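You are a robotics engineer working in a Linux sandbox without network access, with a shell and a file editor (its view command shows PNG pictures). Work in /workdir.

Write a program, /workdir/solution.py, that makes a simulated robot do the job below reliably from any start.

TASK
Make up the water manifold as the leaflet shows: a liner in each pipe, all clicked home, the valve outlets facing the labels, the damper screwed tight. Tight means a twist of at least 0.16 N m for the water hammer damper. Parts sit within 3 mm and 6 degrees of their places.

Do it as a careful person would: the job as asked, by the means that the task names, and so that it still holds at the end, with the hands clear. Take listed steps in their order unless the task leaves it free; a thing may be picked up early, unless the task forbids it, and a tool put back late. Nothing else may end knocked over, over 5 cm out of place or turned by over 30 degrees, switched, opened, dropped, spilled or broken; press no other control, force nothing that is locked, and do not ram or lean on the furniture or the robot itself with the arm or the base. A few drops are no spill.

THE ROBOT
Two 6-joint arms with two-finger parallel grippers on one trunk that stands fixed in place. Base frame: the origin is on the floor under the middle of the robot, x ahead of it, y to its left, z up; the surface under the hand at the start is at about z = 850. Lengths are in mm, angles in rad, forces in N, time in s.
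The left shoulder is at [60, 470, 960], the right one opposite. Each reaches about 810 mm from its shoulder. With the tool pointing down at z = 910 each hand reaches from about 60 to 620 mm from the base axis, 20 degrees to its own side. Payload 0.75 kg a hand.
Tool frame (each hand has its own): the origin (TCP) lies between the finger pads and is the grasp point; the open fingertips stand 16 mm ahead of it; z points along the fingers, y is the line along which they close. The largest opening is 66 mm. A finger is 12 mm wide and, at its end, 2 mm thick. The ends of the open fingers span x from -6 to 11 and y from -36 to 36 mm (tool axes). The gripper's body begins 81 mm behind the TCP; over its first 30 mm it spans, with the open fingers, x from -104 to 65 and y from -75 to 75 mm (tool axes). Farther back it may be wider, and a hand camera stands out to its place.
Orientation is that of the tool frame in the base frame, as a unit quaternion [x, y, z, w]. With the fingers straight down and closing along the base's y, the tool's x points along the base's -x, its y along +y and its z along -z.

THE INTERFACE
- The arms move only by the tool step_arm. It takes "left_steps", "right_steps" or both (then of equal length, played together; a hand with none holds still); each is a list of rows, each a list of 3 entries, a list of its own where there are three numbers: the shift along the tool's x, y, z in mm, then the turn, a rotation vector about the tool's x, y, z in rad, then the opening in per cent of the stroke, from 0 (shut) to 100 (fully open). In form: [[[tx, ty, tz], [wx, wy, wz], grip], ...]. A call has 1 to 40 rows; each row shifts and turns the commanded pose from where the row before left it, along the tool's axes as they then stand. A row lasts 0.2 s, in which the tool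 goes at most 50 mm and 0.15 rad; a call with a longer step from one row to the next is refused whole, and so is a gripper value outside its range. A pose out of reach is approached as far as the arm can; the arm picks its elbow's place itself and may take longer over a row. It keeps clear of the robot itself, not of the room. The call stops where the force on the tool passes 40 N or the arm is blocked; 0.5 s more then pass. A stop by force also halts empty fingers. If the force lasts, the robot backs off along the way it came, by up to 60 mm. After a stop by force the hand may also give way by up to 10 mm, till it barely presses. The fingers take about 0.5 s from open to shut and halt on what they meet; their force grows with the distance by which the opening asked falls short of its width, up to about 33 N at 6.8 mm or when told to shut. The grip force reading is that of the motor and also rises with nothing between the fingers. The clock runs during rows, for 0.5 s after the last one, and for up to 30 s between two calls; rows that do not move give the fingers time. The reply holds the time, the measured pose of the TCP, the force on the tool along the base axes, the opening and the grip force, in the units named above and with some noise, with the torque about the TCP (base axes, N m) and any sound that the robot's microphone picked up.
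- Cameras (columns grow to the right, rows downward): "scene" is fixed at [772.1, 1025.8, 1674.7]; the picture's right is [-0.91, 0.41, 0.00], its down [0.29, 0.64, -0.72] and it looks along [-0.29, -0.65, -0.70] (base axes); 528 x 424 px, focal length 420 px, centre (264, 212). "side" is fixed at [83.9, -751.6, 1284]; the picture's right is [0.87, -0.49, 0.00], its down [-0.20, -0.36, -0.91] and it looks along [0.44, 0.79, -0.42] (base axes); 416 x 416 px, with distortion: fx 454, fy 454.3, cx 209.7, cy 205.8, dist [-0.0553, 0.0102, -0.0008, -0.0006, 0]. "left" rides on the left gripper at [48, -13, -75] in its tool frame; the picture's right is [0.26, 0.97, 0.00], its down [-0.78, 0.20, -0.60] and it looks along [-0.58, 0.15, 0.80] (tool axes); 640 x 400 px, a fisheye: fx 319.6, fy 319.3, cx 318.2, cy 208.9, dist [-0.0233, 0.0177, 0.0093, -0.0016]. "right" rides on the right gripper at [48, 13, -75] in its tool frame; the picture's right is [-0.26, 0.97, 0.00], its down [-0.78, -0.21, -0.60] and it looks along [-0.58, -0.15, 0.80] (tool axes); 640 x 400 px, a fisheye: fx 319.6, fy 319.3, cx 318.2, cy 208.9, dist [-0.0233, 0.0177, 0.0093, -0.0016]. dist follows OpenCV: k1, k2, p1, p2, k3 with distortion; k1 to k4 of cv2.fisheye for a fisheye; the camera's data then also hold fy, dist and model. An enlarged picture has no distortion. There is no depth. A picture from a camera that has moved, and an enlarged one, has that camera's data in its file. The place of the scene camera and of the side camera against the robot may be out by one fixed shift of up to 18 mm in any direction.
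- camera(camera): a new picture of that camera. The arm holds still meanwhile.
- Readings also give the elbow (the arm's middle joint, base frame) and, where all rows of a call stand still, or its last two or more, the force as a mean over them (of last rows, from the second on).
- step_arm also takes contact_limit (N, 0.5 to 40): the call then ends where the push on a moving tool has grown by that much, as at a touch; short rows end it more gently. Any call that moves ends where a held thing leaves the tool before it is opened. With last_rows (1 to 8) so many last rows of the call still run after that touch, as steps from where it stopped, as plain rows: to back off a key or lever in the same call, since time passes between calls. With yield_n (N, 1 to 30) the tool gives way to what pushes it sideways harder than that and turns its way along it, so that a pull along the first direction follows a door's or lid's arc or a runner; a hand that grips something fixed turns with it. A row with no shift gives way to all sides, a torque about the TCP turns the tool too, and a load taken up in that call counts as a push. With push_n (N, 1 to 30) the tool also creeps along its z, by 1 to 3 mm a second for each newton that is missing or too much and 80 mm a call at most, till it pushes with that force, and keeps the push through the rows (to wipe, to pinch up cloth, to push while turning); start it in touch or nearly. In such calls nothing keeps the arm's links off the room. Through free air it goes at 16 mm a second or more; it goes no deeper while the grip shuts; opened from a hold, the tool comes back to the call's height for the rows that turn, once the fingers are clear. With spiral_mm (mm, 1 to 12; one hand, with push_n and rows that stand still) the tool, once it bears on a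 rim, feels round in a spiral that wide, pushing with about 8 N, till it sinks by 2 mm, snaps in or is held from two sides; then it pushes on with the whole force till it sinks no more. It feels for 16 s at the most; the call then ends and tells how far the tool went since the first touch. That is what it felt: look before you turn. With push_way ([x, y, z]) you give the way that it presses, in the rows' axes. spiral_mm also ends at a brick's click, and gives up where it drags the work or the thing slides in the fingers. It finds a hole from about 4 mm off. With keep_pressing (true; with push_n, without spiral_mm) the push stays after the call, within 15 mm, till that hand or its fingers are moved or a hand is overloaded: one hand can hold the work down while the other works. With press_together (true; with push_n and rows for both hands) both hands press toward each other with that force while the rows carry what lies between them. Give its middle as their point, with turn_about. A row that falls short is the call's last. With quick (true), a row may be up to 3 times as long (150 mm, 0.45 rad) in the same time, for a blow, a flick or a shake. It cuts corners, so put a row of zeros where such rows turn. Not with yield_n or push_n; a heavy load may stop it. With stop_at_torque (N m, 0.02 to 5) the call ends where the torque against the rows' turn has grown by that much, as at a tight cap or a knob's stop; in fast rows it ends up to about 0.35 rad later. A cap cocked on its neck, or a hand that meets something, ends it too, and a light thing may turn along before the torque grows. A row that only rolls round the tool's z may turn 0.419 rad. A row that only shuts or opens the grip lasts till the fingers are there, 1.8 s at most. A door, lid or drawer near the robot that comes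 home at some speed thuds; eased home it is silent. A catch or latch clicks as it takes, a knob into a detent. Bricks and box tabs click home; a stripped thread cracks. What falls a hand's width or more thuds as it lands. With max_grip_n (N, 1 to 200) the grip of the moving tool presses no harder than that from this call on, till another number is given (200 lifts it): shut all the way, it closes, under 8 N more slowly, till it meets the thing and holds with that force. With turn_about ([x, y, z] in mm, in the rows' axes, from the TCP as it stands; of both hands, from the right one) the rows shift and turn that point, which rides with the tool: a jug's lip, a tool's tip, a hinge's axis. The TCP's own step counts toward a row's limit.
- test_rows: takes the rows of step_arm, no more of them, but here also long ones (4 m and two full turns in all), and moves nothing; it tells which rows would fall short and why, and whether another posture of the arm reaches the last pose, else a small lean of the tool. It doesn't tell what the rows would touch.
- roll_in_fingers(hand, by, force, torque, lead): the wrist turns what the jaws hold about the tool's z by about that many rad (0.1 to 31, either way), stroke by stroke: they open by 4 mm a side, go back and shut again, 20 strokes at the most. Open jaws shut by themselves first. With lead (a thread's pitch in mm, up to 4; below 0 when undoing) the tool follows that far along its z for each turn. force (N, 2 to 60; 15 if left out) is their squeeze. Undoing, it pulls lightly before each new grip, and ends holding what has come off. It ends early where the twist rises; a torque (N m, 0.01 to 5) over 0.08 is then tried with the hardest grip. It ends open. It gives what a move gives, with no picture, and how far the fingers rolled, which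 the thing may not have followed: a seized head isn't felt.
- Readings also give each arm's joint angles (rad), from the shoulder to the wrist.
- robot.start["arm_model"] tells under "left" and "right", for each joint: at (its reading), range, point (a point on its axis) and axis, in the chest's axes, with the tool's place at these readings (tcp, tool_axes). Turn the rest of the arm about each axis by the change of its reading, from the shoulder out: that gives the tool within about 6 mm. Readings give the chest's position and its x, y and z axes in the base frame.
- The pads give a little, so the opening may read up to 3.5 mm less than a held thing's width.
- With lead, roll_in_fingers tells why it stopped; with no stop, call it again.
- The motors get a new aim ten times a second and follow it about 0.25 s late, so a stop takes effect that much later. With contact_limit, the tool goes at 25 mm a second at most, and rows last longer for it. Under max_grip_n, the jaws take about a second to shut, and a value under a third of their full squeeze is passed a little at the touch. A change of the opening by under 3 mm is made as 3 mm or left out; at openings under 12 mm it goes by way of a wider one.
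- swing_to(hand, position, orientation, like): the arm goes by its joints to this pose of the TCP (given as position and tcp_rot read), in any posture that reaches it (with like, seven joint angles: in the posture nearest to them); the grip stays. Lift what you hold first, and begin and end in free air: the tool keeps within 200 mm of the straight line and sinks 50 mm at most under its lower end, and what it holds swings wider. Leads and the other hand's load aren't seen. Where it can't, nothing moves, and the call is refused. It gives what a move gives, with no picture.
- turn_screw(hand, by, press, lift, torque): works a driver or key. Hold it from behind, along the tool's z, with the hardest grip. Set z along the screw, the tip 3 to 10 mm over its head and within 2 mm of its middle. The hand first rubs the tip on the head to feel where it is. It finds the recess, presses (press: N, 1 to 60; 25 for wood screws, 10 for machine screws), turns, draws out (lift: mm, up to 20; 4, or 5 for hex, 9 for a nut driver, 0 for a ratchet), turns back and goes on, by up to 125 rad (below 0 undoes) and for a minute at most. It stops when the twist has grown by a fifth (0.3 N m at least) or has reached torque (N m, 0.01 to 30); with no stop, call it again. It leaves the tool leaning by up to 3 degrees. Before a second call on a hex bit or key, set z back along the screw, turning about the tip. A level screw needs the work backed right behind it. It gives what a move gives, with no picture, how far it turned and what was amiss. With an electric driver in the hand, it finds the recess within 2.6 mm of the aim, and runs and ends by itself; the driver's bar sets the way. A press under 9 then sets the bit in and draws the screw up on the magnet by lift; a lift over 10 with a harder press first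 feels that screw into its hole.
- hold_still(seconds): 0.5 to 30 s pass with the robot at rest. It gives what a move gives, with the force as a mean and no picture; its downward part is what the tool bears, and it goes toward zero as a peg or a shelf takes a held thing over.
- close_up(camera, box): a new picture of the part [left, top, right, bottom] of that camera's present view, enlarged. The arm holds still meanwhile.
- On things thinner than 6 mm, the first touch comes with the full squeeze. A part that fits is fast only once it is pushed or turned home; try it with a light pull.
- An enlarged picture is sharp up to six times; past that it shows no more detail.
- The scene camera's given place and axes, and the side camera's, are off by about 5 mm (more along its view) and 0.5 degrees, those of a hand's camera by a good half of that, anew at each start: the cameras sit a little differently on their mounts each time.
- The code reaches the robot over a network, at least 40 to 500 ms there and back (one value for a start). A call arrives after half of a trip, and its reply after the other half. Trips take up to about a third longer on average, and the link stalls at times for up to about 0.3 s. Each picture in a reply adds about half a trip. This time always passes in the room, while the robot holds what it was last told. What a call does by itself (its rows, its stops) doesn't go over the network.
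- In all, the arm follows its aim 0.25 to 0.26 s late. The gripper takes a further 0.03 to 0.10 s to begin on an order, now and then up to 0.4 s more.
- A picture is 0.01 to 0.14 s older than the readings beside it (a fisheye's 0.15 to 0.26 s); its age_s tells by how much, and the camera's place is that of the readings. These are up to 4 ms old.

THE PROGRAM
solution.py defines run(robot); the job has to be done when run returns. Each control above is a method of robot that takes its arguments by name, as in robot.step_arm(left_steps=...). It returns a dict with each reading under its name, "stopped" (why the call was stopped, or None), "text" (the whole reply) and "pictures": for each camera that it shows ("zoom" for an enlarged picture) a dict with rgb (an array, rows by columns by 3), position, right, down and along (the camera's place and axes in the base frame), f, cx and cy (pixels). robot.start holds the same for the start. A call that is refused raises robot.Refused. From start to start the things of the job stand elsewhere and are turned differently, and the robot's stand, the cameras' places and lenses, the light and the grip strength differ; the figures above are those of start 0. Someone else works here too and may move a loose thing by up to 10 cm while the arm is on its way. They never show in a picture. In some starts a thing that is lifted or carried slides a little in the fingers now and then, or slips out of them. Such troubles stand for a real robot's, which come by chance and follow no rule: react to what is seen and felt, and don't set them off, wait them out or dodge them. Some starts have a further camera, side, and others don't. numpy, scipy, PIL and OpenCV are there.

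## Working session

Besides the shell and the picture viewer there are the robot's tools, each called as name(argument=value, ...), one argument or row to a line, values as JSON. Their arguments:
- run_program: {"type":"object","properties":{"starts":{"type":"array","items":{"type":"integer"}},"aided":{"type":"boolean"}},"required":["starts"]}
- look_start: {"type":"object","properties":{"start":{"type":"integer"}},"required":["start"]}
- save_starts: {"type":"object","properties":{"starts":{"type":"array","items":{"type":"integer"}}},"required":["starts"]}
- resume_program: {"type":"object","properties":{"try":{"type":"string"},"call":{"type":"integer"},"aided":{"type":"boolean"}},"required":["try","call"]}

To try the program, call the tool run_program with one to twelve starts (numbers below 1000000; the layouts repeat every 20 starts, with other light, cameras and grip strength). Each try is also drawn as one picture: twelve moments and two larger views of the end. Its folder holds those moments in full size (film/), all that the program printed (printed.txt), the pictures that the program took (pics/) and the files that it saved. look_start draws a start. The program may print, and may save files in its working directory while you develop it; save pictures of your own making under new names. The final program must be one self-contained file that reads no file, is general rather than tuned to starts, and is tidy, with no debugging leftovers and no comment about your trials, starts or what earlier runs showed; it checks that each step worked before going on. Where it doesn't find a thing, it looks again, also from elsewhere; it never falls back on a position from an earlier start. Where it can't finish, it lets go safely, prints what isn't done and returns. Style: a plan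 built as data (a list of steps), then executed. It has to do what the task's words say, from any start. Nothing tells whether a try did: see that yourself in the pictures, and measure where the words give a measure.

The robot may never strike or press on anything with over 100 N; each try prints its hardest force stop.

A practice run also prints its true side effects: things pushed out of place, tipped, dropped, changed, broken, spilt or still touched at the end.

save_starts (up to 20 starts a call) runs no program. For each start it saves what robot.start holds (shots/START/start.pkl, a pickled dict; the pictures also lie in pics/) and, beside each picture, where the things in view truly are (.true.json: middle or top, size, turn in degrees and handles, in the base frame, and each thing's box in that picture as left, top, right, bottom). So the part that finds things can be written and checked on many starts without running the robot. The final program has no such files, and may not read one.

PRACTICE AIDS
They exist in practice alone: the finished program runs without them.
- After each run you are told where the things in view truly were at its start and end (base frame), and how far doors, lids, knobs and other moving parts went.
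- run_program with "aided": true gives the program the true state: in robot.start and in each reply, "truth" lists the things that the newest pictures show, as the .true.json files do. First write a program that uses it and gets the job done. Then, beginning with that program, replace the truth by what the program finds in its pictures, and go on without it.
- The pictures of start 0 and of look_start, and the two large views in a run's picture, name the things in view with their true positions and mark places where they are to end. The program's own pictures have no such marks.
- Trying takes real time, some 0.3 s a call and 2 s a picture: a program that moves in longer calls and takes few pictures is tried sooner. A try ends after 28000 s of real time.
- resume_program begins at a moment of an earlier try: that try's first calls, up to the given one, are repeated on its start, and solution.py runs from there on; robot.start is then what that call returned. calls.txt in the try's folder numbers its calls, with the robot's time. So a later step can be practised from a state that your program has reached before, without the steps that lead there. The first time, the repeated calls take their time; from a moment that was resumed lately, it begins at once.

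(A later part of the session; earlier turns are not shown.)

```bash
cd /workdir/src && cat a_geometry.py b_view.py
```

```text
import copy
import itertools
import math
from collections import Counter
from dataclasses import dataclass, field, replace

import cv2
import numpy as np
from scipy.optimize import least_squares
from scipy.spatial import cKDTree
from scipy.spatial.transform import Rotation

# ---------------------------------------------------------------- geometry

X, Y, Z = np.eye(3)
DEG = math.pi / 180
DOWN = np.diag([-1.0, 1.0, -1.0])       # tool axes with the fingers straight down


class Trouble(Exception):
    """A step did not work; the caller may look again and retry."""


class Lost(Exception):
    """Trying again would not help."""


def vec(*values):
    return np.array(values, float)


def unit(v):
    return v / np.maximum(np.linalg.norm(v, axis=-1, keepdims=True), 1e-12)


def norm(v):
    return float(np.linalg.norm(v))


def turn(rotvec):
    return cv2.Rodrigues(np.asarray(rotvec, float))[0]


def rotvec(rotation):
    return Rotation.from_matrix(rotation).as_rotvec()


def turn_onto(a, b):
    """The smallest rotation that takes direction a to direction b."""
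    axis = np.cross(a, b)
    return turn(unit(axis) * math.atan2(norm(axis), a @ b))


def angle(a, b):
    return math.atan2(norm(np.cross(a, b)), a @ b)


def heading(v):
    return math.atan2(v[1], v[0])


def wrap(a):
    return (a + math.pi) % (2 * math.pi) - math.pi


def frame(rotation=None, origin=(0, 0, 0)):
    pose = np.eye(4)
    if rotation is not None:
        pose[:3, :3] = rotation
    pose[:3, 3] = origin
    return pose


def inverse(pose):
    return frame(pose[:3, :3].T, -pose[:3, :3].T @ pose[:3, 3])


def carry(pose, points):
    return np.asarray(points, float) @ pose[:3, :3].T + pose[:3, 3]


def shifted(pose, shift):
    return frame(pose[:3, :3], pose[:3, 3] + shift)


def from_twist(twist):
    return frame(turn(twist[:3]), twist[3:])


def to_twist(pose):
    return np.r_[rotvec(pose[:3, :3]), pose[:3, 3]]


def adjoint(pose):
    """Takes a twist from the pose's own frame to the outer one."""
    rotation = pose[:3, :3]
    return np.block([[rotation, np.zeros((3, 3))], [np.cross(pose[:3, 3], rotation.T).T, rotation]])


def blend(a, b, share):
    """The pose that lies the given share of the way from a to b."""
    return a @ from_twist(to_twist(inverse(a) @ b) * share)


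def stands(pose):
    return abs(pose[2, 2]) > 0.95


def circle(middle, radius, count=12):
    around = np.arange(count) * 2 * math.pi / count
    return middle + radius * np.c_[np.cos(around), np.sin(around), 0 * around]


class Chain:
    """One arm's six joints, as the robot describes them."""

    JOINTS = [0, 1, 3, 4, 5, 6]

    def __init__(self, start, side):
        model = start["arm_model"][side]
        chest = frame(np.array(start["chest axes"]).T, start["chest position"])
        self.home = np.array(model["at"])[self.JOINTS]
        self.low, self.high = np.array(model["range"])[self.JOINTS].T
        self.points = carry(chest, np.array(model["point"])[self.JOINTS])
        self.axes = unit(np.array(model["axis"])[self.JOINTS] @ chest[:3, :3].T)
        axes = Rotation.from_matrix(chest[:3, :3] @ np.array(model["tool_axes"]).T).as_matrix()
        self.tool = frame(axes, carry(chest, model["tcp"]))

    def links(self, joints):
        """The tool's pose, and each joint's axis and a point on it."""
        rotation, shift = np.eye(3), np.zeros(3)
        axes, points = np.empty((6, 3)), np.empty((6, 3))
        for i in range(6):
            axes[i], points[i] = rotation @ self.axes[i], rotation @ self.points[i] + shift
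            rotation = rotation @ turn(self.axes[i] * (joints[i] - self.home[i]))
            shift = points[i] - rotation @ self.points[i]
        return frame(rotation, shift) @ self.tool, axes, points

    def pose(self, joints):
        return self.links(joints)[0]

    def solve(self, goal, joints):
        """Joint angles near the given ones that reach the goal, or None."""
        joints = np.array(joints, float)
        for _ in range(40):
            pose, axes, points = self.links(joints)
            error = np.r_[(goal[:3, 3] - pose[:3, 3]) / 200, rotvec(goal[:3, :3] @ pose[:3, :3].T)]
            if norm(error) < 1e-4:
                return joints
            jacobian = np.r_[np.cross(axes, pose[:3, 3] - points).T / 200, axes.T]
            step = np.linalg.solve(jacobian.T @ jacobian + 1e-4 * np.eye(6), jacobian.T @ error)
            joints = np.clip(joints + step / max(1, np.abs(step).max() / 0.4), self.low, self.high)
        return None

    def guess(self, goal):
        """Joint angles that reach the goal with the elbow up and the wrist bent downward, or None."""
        shoulder, elbow, wrist = self.points[[1, 2, 4]]
        upper, fore = norm(elbow - shoulder), norm(wrist - elbow)
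        now, then = wrist - shoulder, carry(goal @ inverse(self.tool), wrist) - shoulder
        if not 120 < norm(then) < upper + fore - 0.5:
            return None

        def bend(span):
            return math.acos((span ** 2 - upper ** 2 - fore ** 2) / (2 * upper * fore))

        def lean(v):
            return math.atan2(math.hypot(*v[:2]), v[2]) - math.asin(fore * math.sin(bend(norm(v))) / norm(v))

        joints = self.home + (wrap(heading(then) - heading(now)) * self.axes[0, 2], lean(then) - lean(now),
                              bend(norm(then)) - bend(norm(now)), 0, 0, 0)
        pose, axes, points = self.links(joints)
        onward = unit(points[4] - points[3])
        joints[3] += math.atan2(np.cross(pose[:3, 2], goal[:3, 2]) @ axes[3],
                                np.cross(pose[:3, 2], onward) @ np.cross(goal[:3, 2], onward))
        joints[4] += angle(onward, goal[:3, 2]) - angle(onward, pose[:3, 2])
        pose, axes, _ = self.links(joints)
        joints[5] += math.atan2(np.cross(pose[:3, 0], goal[:3, 0]) @ axes[5], pose[:3, 0] @ goal[:3, 0])
        return wrap(joints)


# ---------------------------------------------------------------- pictures

EDGE_HALF = 0.035       # tone step a pixel at which an edge counts by half


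class View:
    """A picture with its lens and the camera's pose (x right, y down, z along)."""

    def __init__(self, picture, pose=None):
        self.rgb = picture["rgb"]
        self.focal = vec(picture["f"], picture.get("fy", picture["f"]))
        self.middle = vec(picture["cx"], picture["cy"]) - 0.5
        self.fisheye = picture["dist"] if picture.get("model") == "fisheye" else None
        axes = np.c_[picture["right"], picture["down"], picture["along"]]
        self.told = frame(Rotation.from_matrix(axes).as_matrix(), picture["position"])
        self.pose = self.told if pose is None else pose
        self.size = vec(self.rgb.shape[1], self.rgb.shape[0])
        self.hand = None        # (tool pose, opening) of the hand that carries the camera
        self.screens = []       # things that hide what is behind them, as (shape, pose)
        self.blurred = {}

    @property
    def eye(self):
        return self.pose[:3, 3]

    def tones(self, step=1):
        """Log brightness and two log colour ratios, smoothed for reading every step pixels."""
        if step not in self.blurred:
            logs = np.log(cv2.GaussianBlur(self.rgb.astype(np.float32), (0, 0), 0.7 * step) + 25)
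            red, green, blue = np.moveaxis(logs, 2, 0)
            self.blurred[step] = np.dstack([logs.mean(2), 2.5 * (red - green), 2.5 * ((red + green) / 2 - blue)])
        return self.blurred[step]

    def bend(self, theta):
        k, square = self.fisheye, theta ** 2
        return 1 + square * (k[0] + square * (k[1] + square * (k[2] + square * k[3])))

    def project(self, points):
        local = (np.asarray(points, float) - self.eye) @ self.pose[:3, :3]
        if self.fisheye is None:
            scale = 1 / np.maximum(local[..., 2], 1e-3)
        else:
            radius = np.maximum(np.hypot(local[..., 0], local[..., 1]), 1e-9)
            theta = np.minimum(np.arctan2(radius, local[..., 2]), 1.5)
            scale = theta * self.bend(theta) / radius
        return local[..., :2] * scale[..., None] * self.focal + self.middle

    def rays(self, pixels):
        flat = (np.asarray(pixels, float) - self.middle) / self.focal
        if self.fisheye is not None:
            bent = np.maximum(np.linalg.norm(flat, axis=-1), 1e-9)
            theta = bent
            for _ in range(6):
                theta = bent / self.bend(theta)
            flat = flat * (np.tan(theta) / bent)[..., None]
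        return unit(np.concatenate([flat, np.ones_like(flat[..., :1])], -1)) @ self.pose[:3, :3].T

    def on_level(self, pixels, height):
        rays = self.rays(pixels)
        return self.eye + rays * ((height - self.eye[2]) / np.minimum(rays[..., 2], -1e-3))[..., None]

    def shows(self, pixels, margin=2):
        return np.all((pixels >= margin) & (pixels <= self.size - 1 - margin), axis=-1)

    def sees(self, points):
        """Which points are in the picture and not behind the hand's own fingers."""
        seen = self.shows(self.project(points), 3)
        if self.hand is not None:
            back = inverse(self.hand[0])
            seen &= ~behind_fingers(carry(back, self.eye), carry(back, points), self.hand[1])
        for shape, pose in self.screens:
            seen &= ~shape.hides(carry(inverse(pose), points), carry(inverse(pose), self.eye))
        return seen

    def past_fingers(self):
        """Which pixels look past the hand's own fingers."""
        pixels = np.stack(np.meshgrid(*(np.arange(2, size, 4) for size in self.size)), -1)
        back = inverse(self.hand[0])
        points = carry(back, self.eye + 200 * self.rays(pixels.reshape(-1, 2)))
        free = ~behind_fingers(carry(back, self.eye), points, self.hand[1]).reshape(pixels.shape[:2])
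        return cv2.resize(cv2.erode(free.astype(np.uint8), np.ones((3, 3))), self.rgb.shape[1::-1]) > 0

    def scale_at(self, point):
        """Pixels to the millimetre at that point."""
        across = unit(np.cross(point - self.eye, self.pose[:3, 0]))
        return norm(self.project(point + across) - self.project(point))

    def read(self, pixels, step=1):
        grid = np.asarray(pixels, np.float32).reshape(len(pixels), -1, 2)
        values = cv2.remap(self.tones(step), grid, None, cv2.INTER_LINEAR, borderMode=cv2.BORDER_REPLICATE)
        return values.reshape(np.shape(pixels)[:-1] + (3,))


def edge_strength(slope, cues):
    """How much of an edge each tone slope is; a cue's direction says what is expected, its length how surely."""
    size = np.linalg.norm(slope, axis=-1)
    sure = np.linalg.norm(cues, axis=1)[:, None]
    return np.maximum(size * (1 - sure) + np.einsum("nkc,nc->nk", slope, cues), 0)


def edge_weight(strength):
    return strength ** 2 / (strength ** 2 + EDGE_HALF ** 2) * (1 + np.minimum(strength, 0.2) / 0.2) / 2


class Outline:
    """The edges that a shape at some pose should show in one view."""

    def __init__(self, view, shape, pose):
        points, tangents, outwards, cues = shape.edges(carry(inverse(pose), view.eye))
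        keep = view.sees(carry(pose, points))
        self.view, self.points, self.cues = view, points[keep], cues[keep]
        world = carry(pose, self.points)
        self.pixels = view.project(world)
        self.slopes = np.stack([view.project(world + 0.1 * axis) - self.pixels for axis in pose[:3, :3].T], 2) / 0.1
        along = np.einsum("nij,nj->ni", self.slopes, unit(tangents[keep]))
        self.lengths = np.linalg.norm(along, axis=1) / np.linalg.norm(self.slopes, axis=(1, 2)) * math.sqrt(2)
        normals = unit(along)[:, ::-1] * (-1, 1)
        facing = np.einsum("ni,nij,nj->n", normals, self.slopes, outwards[keep])
        self.normals = normals * np.where(facing < 0, -1, 1)[:, None]

    def jacobian(self, directions):
        """How the edge points move along the given picture directions under a twist of the shape."""
        gradient = np.einsum("ni,nij->nj", np.broadcast_to(directions, self.pixels.shape), self.slopes)
        return np.c_[np.cross(self.points, gradient), gradient]

    def best_shift(self, reach, step):
        """The shift in the picture, up to reach pixels, that lays the outline on most edges."""
        count = math.ceil(reach / step)
        shifts = np.mgrid[-count:count + 1, -count:count + 1].reshape(2, -1).T * float(step)
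        shifts = shifts[np.linalg.norm(shifts, axis=1) <= reach + step / 2]
        some = slice(None, None, 1 + len(self.pixels) // 200)
        places, across = self.pixels[some, None] + shifts, self.normals[some, None] * step
        slope = (self.view.read(places + across, step) - self.view.read(places - across, step)) / 2
        score = self.lengths[some] @ edge_weight(edge_strength(slope, self.cues[some]))
        return shifts[np.argmax(score * (1 - 0.1 * np.linalg.norm(shifts, axis=1) / reach))]

    def edges_near(self, reach, step):
        """For each sample, the few strongest edges along its normal: offsets and weights."""
        count = math.ceil(reach / step) + 5
        offsets = np.arange(-count, count + 1.0) * step
        line = self.pixels[:, None] + self.normals[:, None] * offsets[:, None]
        along = self.normals[:, None, ::-1] * (1.5, -1.5) * step
        tones = sum(self.view.read(line + k * along, step) for k in range(-2, 3)) / 5
        slope = (tones[:, 2:] - tones[:, :-2]) / 2
        shading = np.clip(0, np.minimum(slope[:, :-6], slope[:, 6:]), np.maximum(slope[:, :-6], slope[:, 6:]))
        strength = edge_strength(slope[:, 3:-3] - shading, self.cues)
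        before, here, after = strength[:, :-2], strength[:, 1:-1], strength[:, 2:]
        place = offsets[5:-5] + step * np.clip((after - before) / (2 * (2 * here - before - after) + 1e-9), -0.5, 0.5)
        weight = ((here > before) & (here >= after)) * edge_weight(here)
        best = np.argsort(-weight, axis=1)[:, :4]
        return np.take_along_axis(place, best, 1), np.take_along_axis(weight, best, 1)


@dataclass
class Fit:
    pose: np.ndarray
    support: float = 0.0    # share of the expected edges that were found
    count: float = 0.0      # edge samples in view; foreshortened ones count less
    information: np.ndarray = field(default_factory=lambda: np.zeros((6, 6)))
    doubt: float = 0.0      # for how far it lies from where it was expected


def best_fit(fits):
    """The fit that explains most: edges that were found count for it, missing ones against it."""
    most = max(fit.count for fit in fits) + 1e-9
    return max(fits, key=lambda fit: (fit.support - 0.35) * fit.count / most - fit.doubt)


def spread(turns, shifts, about=np.eye(4)):
    """Inverse covariance of a twist from its spreads (degrees, mm) about and along the axes of the given frame."""
    weights = 1 / np.r_[np.broadcast_to(turns, 3) * DEG, np.broadcast_to(shifts, 3)] ** 2
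    basis = adjoint(inverse(about))
    return basis.T @ np.diag(weights) @ basis


def reading_step(pixels):
    return 2 ** int(np.clip(round(math.log2(max(pixels, 1))), 0, 4))


def fit_edges(views, shape, pose, prior, reach=0.0, slack=1.5, anchor=None):
    """Move the shape from the given pose till its edges lie on the pictures' edges.

    prior is the inverse covariance of a twist about the anchor pose, in the shape's frame. The shape is first
    sought up to reach mm sideways in the first view; after that its edges may be slack mm off.
    """
    anchor = pose if anchor is None else anchor
    scales = [view.scale_at(carry(pose, shape.middle)) for view in views]
    if reach:
        outline = Outline(views[0], shape, pose)
        if len(outline.points) < 10:
            return Fit(pose)
        shift = outline.best_shift(reach * scales[0], reading_step(max(reach / 9, slack / 2) * scales[0]))
        jacobian = np.r_[outline.jacobian(vec(1, 0)), outline.jacobian(vec(0, 1))]
        goal = np.repeat(shift, len(outline.points))
        weight = 100 / len(goal)
        pose = pose @ from_twist(np.linalg.solve(weight * jacobian.T @ jacobian + prior, weight * jacobian.T @ goal))
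    result = Fit(pose)
    for level in list(np.geomspace(slack, 0.25, math.ceil(math.log2(slack / 0.25)) + 1)) + [0.2]:
        terms = []
        for view, scale in zip(views, scales):
            outline, width = Outline(view, shape, pose), max(level * scale, 0.9)
            if len(outline.points) >= 6:
                place, weight = outline.edges_near(2.5 * width + 1, reading_step(width / 1.5))
                terms.append((outline.jacobian(outline.normals) / width, place / width, weight, outline.lengths))
        if not terms:
            return Fit(pose)
        jacobian, place, weight, lengths = (np.concatenate(part) for part in zip(*terms))
        gone, step = to_twist(inverse(anchor) @ pose), np.zeros(6)
        for _ in range(5):
            pull = weight * np.exp(-0.5 * (place - (jacobian @ step)[:, None]) ** 2)
            total = pull.sum(1)
            trust = lengths * total / (total + 0.15) * np.minimum(total, 1) / 2
            goal = (pull * place).sum(1) / (total + 1e-9)
            information = jacobian.T @ (jacobian * trust[:, None])
            step = np.linalg.solve(information + prior, jacobian.T @ (trust * goal) - prior @ gone)
        pose = pose @ from_twist(step)
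        found = (np.minimum(2.5 * weight, 1) * np.exp(-0.5 * ((place - (jacobian @ step)[:, None]) / 1.4) ** 2)).max(1)
        gone = to_twist(inverse(anchor) @ pose)
        result = Fit(pose, float(np.average(found, weights=lengths)), float(lengths.sum()), information, 0.004 * gone @ prior @ gone)
    return result


def fit_part(view, shape, pose, prior, reach=0.0, slack=1.5, tries=0, doubt=0.0):
    """The best fit_edges from the pose, from any turn of a part's corners about its axis, and from further tries."""
    scatter = np.random.default_rng(0).standard_normal((tries, 6)) @ np.linalg.cholesky(np.linalg.inv(prior)).T
    fits = []
    for twist, spin in zip([np.zeros(6)] * len(shape.spins) + list(scatter), itertools.cycle(shape.spins)):
        spun = frame(turn(Z * spin))
        fits.append(fit_edges([view], shape, pose @ from_twist(twist) @ spun, adjoint(spun).T @ prior @ adjoint(spun),
                              reach, slack, pose @ spun))
    fit = best_fit(fits)
    fit.doubt += doubt
    return fit
```

```bash
cd /workdir/src && cat c_shapes.py d_bench.py
```

```text
# ---------------------------------------------------------------- shapes

# Tone of each material (see View.tones) against that of the bench's wood, and how far it can be relied on.
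WOOD_HUE = vec(0.27, 0.52)
MATERIALS = {
    "wood": (vec(0, 0, 0), 1.0),
    "white": (vec(0.25, -0.25, -0.5), 1.0),
    "grey": (vec(-0.45, -0.3, -0.6), 0.9),
    "steel": (vec(-0.1, -0.3, -0.6), 0.6),
    "mirror": (vec(-0.3, 0, 0), 0.2),
    "brass": (vec(-0.3, 0.4, 1.6), 0.8),
    "dark": (vec(-1.2, -0.3, -0.5), 0.9),
    "bore": (vec(-0.8, 0.7, 1.2), 0.8),
    "red": (vec(-0.5, 2.6, 0.6), 1.0),
    "blue": (vec(-0.4, -1.3, -2.4), 1.0),
    "green": (vec(-0.4, -1.9, -0.2), 1.0),
    "yellow": (vec(-0.1, 0, 1.5), 1.0),
}


def cue(inner, outer):
    """What an edge from one material to another should look like; outer None is any background."""
    if outer is None:
        return 0.4 * cue(inner, "wood")
    (first, a), (second, b) = MATERIALS[inner], MATERIALS[outer]
    return unit(second - first) * min(a, b)


class Turned:
    """A solid of revolution. Its profile runs (height, radius, material from there on) from foot to top."""

    def __init__(self, profile, place=np.eye(4), rough=(), creases=()):
        self.place = place
        self.creases = set(creases)     # rings that show although the material is the same on both sides
        self.height, self.radius = np.array([p[:2] for p in profile], float).T
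        self.materials = [p[2] for p in profile[:-1]]
        self.rough = set(rough)         # faces that are not truly round and give no outline
        self.normals = unit(np.c_[np.diff(self.height), -np.diff(self.radius)])     # (radial, axial)

    def blocks(self, points, eye):
        """Whether the solid lies between each point and the eye (both in the part's frame)."""
        back = inverse(self.place)
        p, d = carry(back, points)[:, None], unit(carry(back, eye) - carry(back, points))[:, None]
        z0, z1, r0, r1 = self.height[:-1], self.height[1:], self.radius[:-1], self.radius[1:]
        flat = np.abs(z1 - z0) < 1e-6
        slope = (r1 - r0) / np.where(flat, 1, z1 - z0)
        here, rate = r0 + slope * (p[..., 2] - z0), slope * d[..., 2]
        a = (d[..., :2] ** 2).sum(-1) - rate ** 2
        b = (p[..., :2] * d[..., :2]).sum(-1) - here * rate
        root = b ** 2 - a * ((p[..., :2] ** 2).sum(-1) - here ** 2)
        hit = np.zeros(root.shape, bool)
        for sign in (-1, 1):
            t = (-b + sign * np.sqrt(np.maximum(root, 0))) / np.where(np.abs(a) < 1e-9, 1e-9, a)
            z = p[..., 2] + t * d[..., 2]
            hit |= ~flat & (root > 0) & (t > 0) & ((z - z0) * (z - z1) < 0)
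        t = (z0 - p[..., 2]) / np.where(np.abs(d[..., 2]) < 1e-9, 1e-9, d[..., 2])
        reach = np.linalg.norm(p[..., :2] + t[..., None] * d[..., :2], axis=-1)
        return (hit | flat & (t > 0) & ((reach - r0) * (reach - r1) < 0)).any(1)

    def edges(self, eye, behind, pitch):
        """Outline and material borders as seen from the eye, hidden or not, with a lift off the surface."""
        eye = carry(inverse(self.place), eye)
        rows = []
        for i, (radial, axial) in enumerate(self.normals):
            z0, z1, r0, r1 = *self.height[i:i + 2], *self.radius[i:i + 2]
            cosine = (radial * r0 + axial * (z0 - eye[2])) / (radial * math.hypot(*eye[:2]) + 1e-9)
            if i in self.rough or radial < 0.1 or abs(cosine) >= 1:
                continue
            count = int(math.hypot(z1 - z0, r1 - r0) / pitch)
            share = (np.arange(count)[:, None] + 0.5) / max(count, 1)
            for sign in (-1, 1):
                a = heading(eye) + sign * math.acos(cosine)
                out = vec(math.cos(a), math.sin(a), 0)
                line, normal = out * (r1 - r0) + Z * (z1 - z0), out * radial + Z * axial
                rows.append(np.c_[out * r0 + Z * z0 + share * line,
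                                  np.tile(np.r_[line, normal, cue(self.materials[i], behind), normal], (count, 1))])
        for i in range(1, len(self.normals)):
            if i in self.rough or i - 1 in self.rough:
                continue
            a = np.arange(0.05, 2 * math.pi, pitch / self.radius[i])
            out = np.c_[np.cos(a), np.sin(a), 0 * a]
            ring = out * self.radius[i] + Z * self.height[i]
            lower, upper = (out * n[0] + Z * n[1] for n in self.normals[i - 1:i + 1])
            sight = unit(eye - ring)
            front, then = (lower * sight).sum(1) > 0.03, (upper * sight).sum(1) > 0.03
            before, after = self.materials[i - 1:i + 1]
            onward = np.cross(upper + lower, np.cross(Z, out))
            hollow = min(self.normals[i - 1][0], self.normals[i][0]) < -0.1
            convex = self.normals[i - 1][0] * self.normals[i][1] - self.normals[i - 1][1] * self.normals[i][0] > 0
            cases = [(front & then & (before != after or i in self.creases), onward, cue(before, after)),
                     (front & ~then & convex, upper + lower, cue(before, after if hollow else behind)),
                     (~front & then & convex, upper + lower, cue(after, before if hollow else behind))]
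            for keep, outward, look in cases:
                rows.append(np.c_[ring, np.cross(Z, out), outward, np.tile(look, (len(a), 1)), unit(upper + lower)][keep])
        rows = np.vstack(rows)
        axes = self.place[:3, :3].T
        return carry(self.place, rows[:, :3]), rows[:, 3:6] @ axes, rows[:, 6:9] @ axes, rows[:, 9:12], rows[:, 12:] @ axes

    def skin(self, pitch):
        """Points spread over the surface, with their normals and materials."""
        points, normals, names = [], [], []
        for i, (radial, axial) in enumerate(self.normals):
            z0, z1, r0, r1 = *self.height[i:i + 2], *self.radius[i:i + 2]
            count = round(math.hypot(z1 - z0, r1 - r0) / pitch)
            for share in (np.arange(count) + 0.5) / max(count, 1):
                r = r0 + share * (r1 - r0)
                a = np.arange(0, 2 * math.pi, pitch / r)
                out = np.c_[np.cos(a), np.sin(a), 0 * a]
                points.append(out * r + Z * (z0 + share * (z1 - z0)))
                normals.append(out * radial + Z * axial)
                names += [self.materials[i]] * len(a)
        return carry(self.place, np.vstack(points)), np.vstack(normals) @ self.place[:3, :3].T, np.array(names)


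class Prism:
    """A regular prism between two heights, with a corner toward +x."""

    def __init__(self, low, high, corner, sides, material):
        self.low, self.high, self.sides, self.material = low, high, sides, material
        self.corners = circle(np.zeros(3), corner, sides)
        self.faces = unit(self.corners + np.roll(self.corners, -1, 0))
        self.planes = np.r_[np.c_[self.faces, np.full(sides, corner * math.cos(math.pi / sides))],
                            [(0, 0, 1, high), (0, 0, -1, -low)]]

    def blocks(self, points, eye):
        return crosses(self.planes, eye, points)

    def edges(self, eye, behind, pitch):
        rows, count = [], self.sides
        front = self.planes[:, :3] @ eye > self.planes[:, 3]
        for i, (corner, onward) in enumerate(zip(self.corners, np.roll(self.corners, -1, 0) - self.corners)):
            low, high = corner + Z * self.low, corner + Z * self.high
            for start, line, other in ((low, high - low, (i - 1) % count), (high, onward, count), (low, onward, count + 1)):
                if front[i] != front[other] or front[i] and self.material == "brass":
                    lift = unit(self.planes[i, :3] + self.planes[other, :3])
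                    look = cue(self.material, behind) * (front[i] != front[other])
                    share = np.linspace(0.1, 0.9, int(norm(line) / pitch))[:, None]
                    rows.append(np.c_[start + share * line, np.tile(np.r_[line, lift, look, lift], (len(share), 1))])
        return np.split(np.vstack(rows), 5, axis=1)

    def skin(self, pitch):
        u, v = np.mgrid[0.1:1:0.2, self.low + pitch / 2:self.high:pitch].reshape(2, -1, 1)
        points = [a * (1 - u) + b * u + Z * v for a, b in zip(self.corners, np.roll(self.corners, -1, 0))]
        return np.vstack(points), np.repeat(self.faces, len(u), 0), np.full(self.sides * len(u), self.material)


class Block:
    """A box that hides what is in it or behind it."""

    def __init__(self, low, high):
        self.low, self.high = vec(*low), vec(*high)
        self.planes = np.c_[np.r_[np.eye(3), -np.eye(3)], np.r_[self.high, -self.low]]

    def hides(self, points, eye):
        return crosses(self.planes, eye, points)


def crosses(planes, eye, points):
    """Whether the line from the eye to each point passes through the convex solid n . p <= d."""
    rate = (points - eye) @ planes[:, :3].T
    t = (planes[:, 3] - planes[:, :3] @ eye) / np.where(np.abs(rate) < 1e-9, 1e-9, rate)
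    return np.where(rate < 0, t, 0).max(1, initial=0) < np.where(rate >= 0, t, 1).min(1, initial=1)


class Shape:
    """Solids in one frame: the origin is the middle of the foot, z points to the top."""

    def __init__(self, *solids, behind="wood", pitch=1.3):
        self.solids, self.behind, self.pitch = solids, behind, pitch
        self.length, self.radius = solids[0].height.max(), solids[0].radius.max()
        self.middle = Z * self.length / 2
        self.sunk = -1.0    # what lies under this height is out of sight
        self.skin = [np.concatenate(part) for part in zip(*(s.skin(1.6) for s in solids))]
        names, counts = np.unique(self.skin[2][self.skin[2] != "dark"], return_counts=True)
        self.colour = names[np.argmax(counts)]
        sides = [solid.sides for solid in solids if isinstance(solid, Prism)]
        self.spins = [k * 2 * math.pi / sides[0] / 3 for k in range(3)] if sides else [0.0]

    def aloft(self):
        """The same shape against an unknown background."""
        other = copy.copy(self)
        other.behind = None
        return other

    def above(self, height):
        """The same shape standing in a hole of that depth."""
        other = copy.copy(self)
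        other.sunk, other.skin = height, [part[self.skin[0][:, 2] > height] for part in self.skin]
        other.middle = Z * (height + self.length) / 2
        return other

    def hides(self, points, eye):
        return np.any([solid.blocks(points, eye) for solid in self.solids], axis=0)

    def edges(self, eye):
        parts = zip(*(solid.edges(eye, self.behind, self.pitch) for solid in self.solids))
        points, tangents, outwards, cues, lifts = (np.concatenate(part) for part in parts)
        seen = ~self.hides(points + 0.08 * lifts, eye) & (points[:, 2] > self.sunk)
        return points[seen], tangents[seen], outwards[seen], cues[seen]


FINGERTIP = 16.0
# A finger as planes (n, d) with n . p <= d inside, in tool axes with y counted outward from the pad.
FINGER = np.array([(0, 0, 1, 17.2), (0, -1, -0.07, -0.1), (0, 1, 0.47, 10.0), (0, 1, 0, 27.5),
                   (-1, 0, 0.42, 12.0), (1, 0, 0.33, 13.6), (0, 0, -1, 72.0)])


def behind_fingers(eye, points, opening):
    """Whether a finger lies between the eye and each point (tool axes)."""
    return np.any([crosses(FINGER, eye * (1, sign, 1) - Y * opening / 2, points * (1, sign, 1) - Y * opening / 2)
                   for sign in (1, -1)], axis=0)


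MARK = 22.4             # a pipe has a thick line this far from its foot
LINER_FLANGE = 1.7


def pipe_shape(length, colour, lined=False):
    """A pipe is open at its top and shut at its foot."""
    wall = [(0, 0, colour), (0, 6.2, colour), (1.3, 7.5, colour),
            (MARK - 0.7, 7.5, "dark"), (MARK + 0.7, 7.5, colour), (length - 0.6, 7.5, colour)]
    if lined:
        top = length + LINER_FLANGE
        return Shape(Turned(wall + [(length, 7.05, "mirror"), (top, 7.05, "mirror"), (top, 4.25, "dark"), (top, 0, None)],
                            creases=[7]), behind=None, pitch=1.0)
    return Shape(Turned(wall + [(length, 6.9, colour), (length, 6.2, colour), (length - 0.6, 5.65, "dark"),
                                (length - 0.6, 0, None)]), pitch=1.0)


def wheel_shape(colour):
    return Shape(Turned([(0, 0, "dark"), (0, 3.4, colour), (0, 8, colour), (10, 8, colour), (10, 15.2, colour),
                         (11.7, 16.1, colour), (20.8, 16.1, colour), (22.7, 15.2, colour), (22.7, 0, None)],
                        rough=[5], creases=[2, 7]), Prism(11.7, 20.8, 17, 10, colour))


SOCKET = [(20, 0, "dark"), (20, 7.65, "dark"), (1.2, 7.65, "white"), (0, 9.2, "white"), (0, 12.3, "white"),
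          (3, 12.9, "white"), (14, 12.9, "white"), (17, 12.4, "white")]
OUTLET_HEIGHT, VALVE_SHOULDER = 34.8, 49.9
SHAPES = {
    "damper": Shape(Turned([(0, 0, "brass"), (0, 6.5, "brass"), (1, 7.4, "brass"), (12, 7.4, "brass"), (22, 7.4, "brass"),
                            (22, 12.3, "mirror"), (27, 16, "mirror"), (74.5, 16, "mirror"), (81, 12.6, "mirror"),
                            (84, 5.5, "mirror"), (84, 0, None)]), Prism(12, 22, 13.86, 6, "brass")),
    "short pipe": pipe_shape(84, "grey"),
    "long pipe": pipe_shape(128, "grey"),
    "pipe stub": pipe_shape(58, "red"),
    "liner": Shape(Turned([(0, 0, "mirror"), (0, 4.4, "mirror"), (1.6, 5.25, "mirror"), (25, 5.25, "mirror"),
                           (25, 7.05, "mirror"), (26.7, 7.05, "steel"), (26.7, 4.25, "dark"), (26.7, 0, None)]), pitch=0.8),
    "stop end": Shape(Turned(SOCKET + [(27.9, 12.4, "white"), (31.9, 8.8, "white"), (31.9, 0, None)], creases=[9])),
    "valve": Shape(Turned(SOCKET + [(45.9, 12.4, "white"), (49.9, 8.8, "white"), (49.9, 3.2, "brass"),
                                    (59.8, 3.2, "brass"), (61.3, 2.2, "brass"), (61.3, 0, None)], creases=[9]),
                   Turned([(8, 0, "white"), (8, 8.45, "white"), (19.3, 8.45, "brass"), (19.3, 10.3, "brass"),
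                           (29.2, 10.3, "brass"), (29.2, 6.5, "dark"), (29.2, 0, None)],
                          frame(turn(Y * math.pi / 2), Z * OUTLET_HEIGHT))),
    "blue wheel": wheel_shape("blue"),
    "green wheel": wheel_shape("green"),
    "yellow wheel": wheel_shape("yellow"),
}
LINED = {kind: pipe_shape(SHAPES[kind].length, SHAPES[kind].colour, True) for kind in SHAPES if "pipe" in kind}

PORT_PITCH = 60.0
PORT_TOP = 75.0
LABEL_AT = vec(-44.0, 0, 18.2)
LABEL_HALF = vec(7.5, 25.0, 0)
PORTS = {"sink": 2, "washer": 1, "dishes": 0, "spare": -1, "damper": -2}
LABEL_COLOURS = {"sink": "blue", "washer": "green", "dishes": "yellow", "spare": "white", "damper": "white"}


def line_rows(start, line, outward, look, count):
    """Samples of a straight edge, as rows of point, tangent, outward direction and cue."""
    return np.c_[start + np.linspace(0.03, 0.97, count)[:, None] * line, np.tile(np.r_[line, outward, look], (count, 1))]


class Manifold:
    """The labels and port mouths. The origin is on the bench under the middle port, the labels lie toward -x."""

    HANDHOLD = vec(0, -30, 52)      # the tool's place for a grip on the tube between two ports
    middle = vec(-20, 0, 45)
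    blocks = board, body = Block((-56, -165, 0), (40, 165, 19)), Block((-18, -158, 0), (18, 158, 76))

    def __init__(self):
        rows = []
        for name, index in PORTS.items():
            for across, along, count in ((X, Y, 24), (-X, Y, 24), (Y, X, 8), (-Y, X, 8)):
                start = LABEL_AT + Y * index * PORT_PITCH + (across - along) * LABEL_HALF
                rows.append(line_rows(start, 2 * along * LABEL_HALF, across, cue(LABEL_COLOURS[name], "wood"), count))
        self.labels = np.vstack(rows)
        collet = [(60, 12.5, "brass"), (72, 12.5, "brass"), (72, 11.55, "white"), (75, 11.55, "white"),
                  (75, 9.2, "white"), (73.8, 7.65, "white"), (72, 7.65, "bore"), (60, 7.65, None)]
        self.collet = Shape(Turned(collet, rough=[0]), behind=None, pitch=1.8)
        boss = [(60, 13.5, "brass"), (73.3, 13.5, "brass"), (74, 12.9, "brass"), (74, 9.2, "brass"), (72.5, 7.65, "bore"),
                (60, 7.65, None)]
        self.boss = Shape(Turned(boss, rough=[0], creases=[1, 2, 3]), behind=None, pitch=1.8)

    def edges(self, eye):
        parts = [np.split(self.labels, 4, axis=1)]
        for index in (2, 1, 0, -1):
            points, *rest = self.collet.edges(eye - Y * index * PORT_PITCH)
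            parts.append([points + Y * index * PORT_PITCH, *rest])
        return [np.concatenate(part) for part in zip(*parts)]


class Rack:
    """The two steps with holes in which the pipes come. The origin is on the bench, amid the pipes' holes."""

    HOLES = np.array([(0, y, 0) for y in (-66, -22, 22, 66)])
    FLOOR = 6.0     # what stands in a hole stands this much higher than the bench
    middle = vec(28, 0, 20)
    blocks = Block((-19, -88, 0), (28, 88, 27)), Block((28, -88, 0), (75, 88, 18))

    def __init__(self):
        rows, ring = [], circle(np.zeros(3), 1, 16)
        for step, holes, radius in zip(self.blocks, (self.HOLES, self.HOLES + 56 * X), (8.2, 5.7)):
            size = step.high - step.low
            for start, line, outward in ((step.high, -X * size, Y), (step.high, -Y * size, X), (step.high - Y * size, -X * size, -Y)):
                rows.append(line_rows(start, line, outward, np.zeros(3), int(norm(line) / 3)))
            rows += [np.c_[hole + Z * size + radius * ring, np.cross(Z, ring), ring, np.tile(cue("dark", None), (16, 1))]
                     for hole in holes]
        self.rows = np.vstack(rows)

    def edges(self, eye):
        return np.split(self.rows, 4, axis=1)


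class Leaflet:
    """The page on its stand. The origin is its lower right corner, it runs along +y and leans back toward +x."""

    SLOPE = vec(148, 0, 268)    # from the lower edge to the upper one
    WIDTH = 440.0
    middle = SLOPE / 2
    foot = Block((0, 0, 0), (192, WIDTH, 5))

    def __init__(self):
        self.blocks = [self.foot] + [Block((x - 4, 0, 0), (x + 4, self.WIDTH, 8 + x * self.SLOPE[2] / self.SLOPE[0]))
                                     for x in range(0, 152, 4)]
        up = unit(self.SLOPE)
        self.rows = np.vstack([line_rows(start, line, outward, cue("white", behind), 70) for start, line, outward, behind in
                               ((0, self.SLOPE, -Y, None), (0, Y * 240, -up, "wood"), (self.SLOPE, Y * 240, up, None))])

    def edges(self, eye):
        return np.split(self.rows, 4, axis=1)

    def hides(self, points, eye):
        front = unit(np.cross(self.SLOPE, Y))
        return crosses(np.array([(*front, 3), (*-front, 9), (0, -1, 0, 3), (0, 1, 0, self.WIDTH), (0, 0, -1, 0),
                                 (0, 0, 1, self.SLOPE[2])]), eye, points) | self.foot.hides(points, eye)


# ---------------------------------------------------------------- what stands in the way

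def box_points(low, high, pitch):
    """Points on the faces of a box."""
    grid = np.stack(np.meshgrid(*(np.linspace(a, b, max(2, round((b - a) / pitch) + 1)) for a, b in zip(low, high))), -1)
    points = grid.reshape(-1, 3)
    return points[((points == low) | (points == high)).any(1)]


def finger_points():
    rows = []
    for z in (16, 12, 8, 4, 0, -5, -10, -16, -22, -30, -38, -46, -56, -68):
        back = FINGERTIP - z
        for x in np.linspace(max(-3.5 - 0.42 * back, -30), min(7 + 0.3 * back, 27), 3 + int(back) // 14):
            rows += [(x, y, z) for y in np.linspace(0.07 * back, min(1 + 0.47 * back, 26), 2 + int(back) // 25)]
    return np.array(rows)


FINGER_POINTS = finger_points()
BODY_POINTS = np.vstack([box_points((-42, -78, -100), (28, 78, -72), 11),      # rail
                         box_points((38, -28, -94), (65, 28, -68), 10),        # camera
                         box_points((-122, -26, -140), (-42, 26, -94), 13),    # bracket opposite the camera
                         box_points((-40, -36, -230), (28, 36, -100), 24)])    # wrist


def hand_points(opening):
    finger = FINGER_POINTS + Y * opening / 2
    return np.vstack([finger, finger * (1, -1, 1), BODY_POINTS])


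class Relief:
    """How high things stand over each spot of the bench."""

    CELL = 2.0
    CORNER = vec(-100, -900)

    def __init__(self, level):
        self.level = level
        self.heights = np.full((550, 950), level, np.float32)

    def copy(self):
        other = Relief(self.level)
        other.heights = self.heights.copy()
        return other

    def cells(self, points):
        index = np.rint((np.asarray(points)[..., :2] - self.CORNER) / self.CELL).astype(int)
        return np.clip(index[..., 0], 0, 549), np.clip(index[..., 1], 0, 949)

    def add_points(self, points):
        np.maximum.at(self.heights, self.cells(points), points[:, 2].astype(np.float32))

    def add_slab(self, corners, top, outside=False):
        mask = np.zeros(self.heights.shape, np.uint8)
        cv2.fillPoly(mask, [np.c_[self.cells(corners)[::-1]].astype(np.int32)], 1)
        covered = (mask > 0) != outside
        self.heights[covered] = np.maximum(self.heights[covered], top)

    def add_block(self, block, pose):
        (x0, y0, _), (x1, y1, top) = block.low, block.high
        self.add_slab(carry(pose, [(x0, y0, 0), (x1, y0, 0), (x1, y1, 0), (x0, y1, 0)]), pose[2, 3] + top)

    def merged(self, other):
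        both = self.copy()
        np.maximum(both.heights, other.heights, out=both.heights)
        return both

    def grown(self, margin, rise=0.0):
        """The relief with everything on the bench wider by the margin and higher by the rise."""
        other, size = Relief(self.level), 2 * round(margin / self.CELL) + 1
        other.heights = cv2.dilate(self.heights, cv2.getStructuringElement(cv2.MORPH_ELLIPSE, (size, size)))
        other.heights[other.heights > self.level + 1] += rise
        return other

    def gap(self, points):
        """The least height of the points over what is under them."""
        return float((points[..., 2] - self.heights[self.cells(points)]).min())

    def hits(self, points):
        """How many of the points lie in something that stands on the bench."""
        heights = self.heights[self.cells(points)]
        return int(((points[..., 2] < heights) & (heights > self.level + 1)).sum())
```

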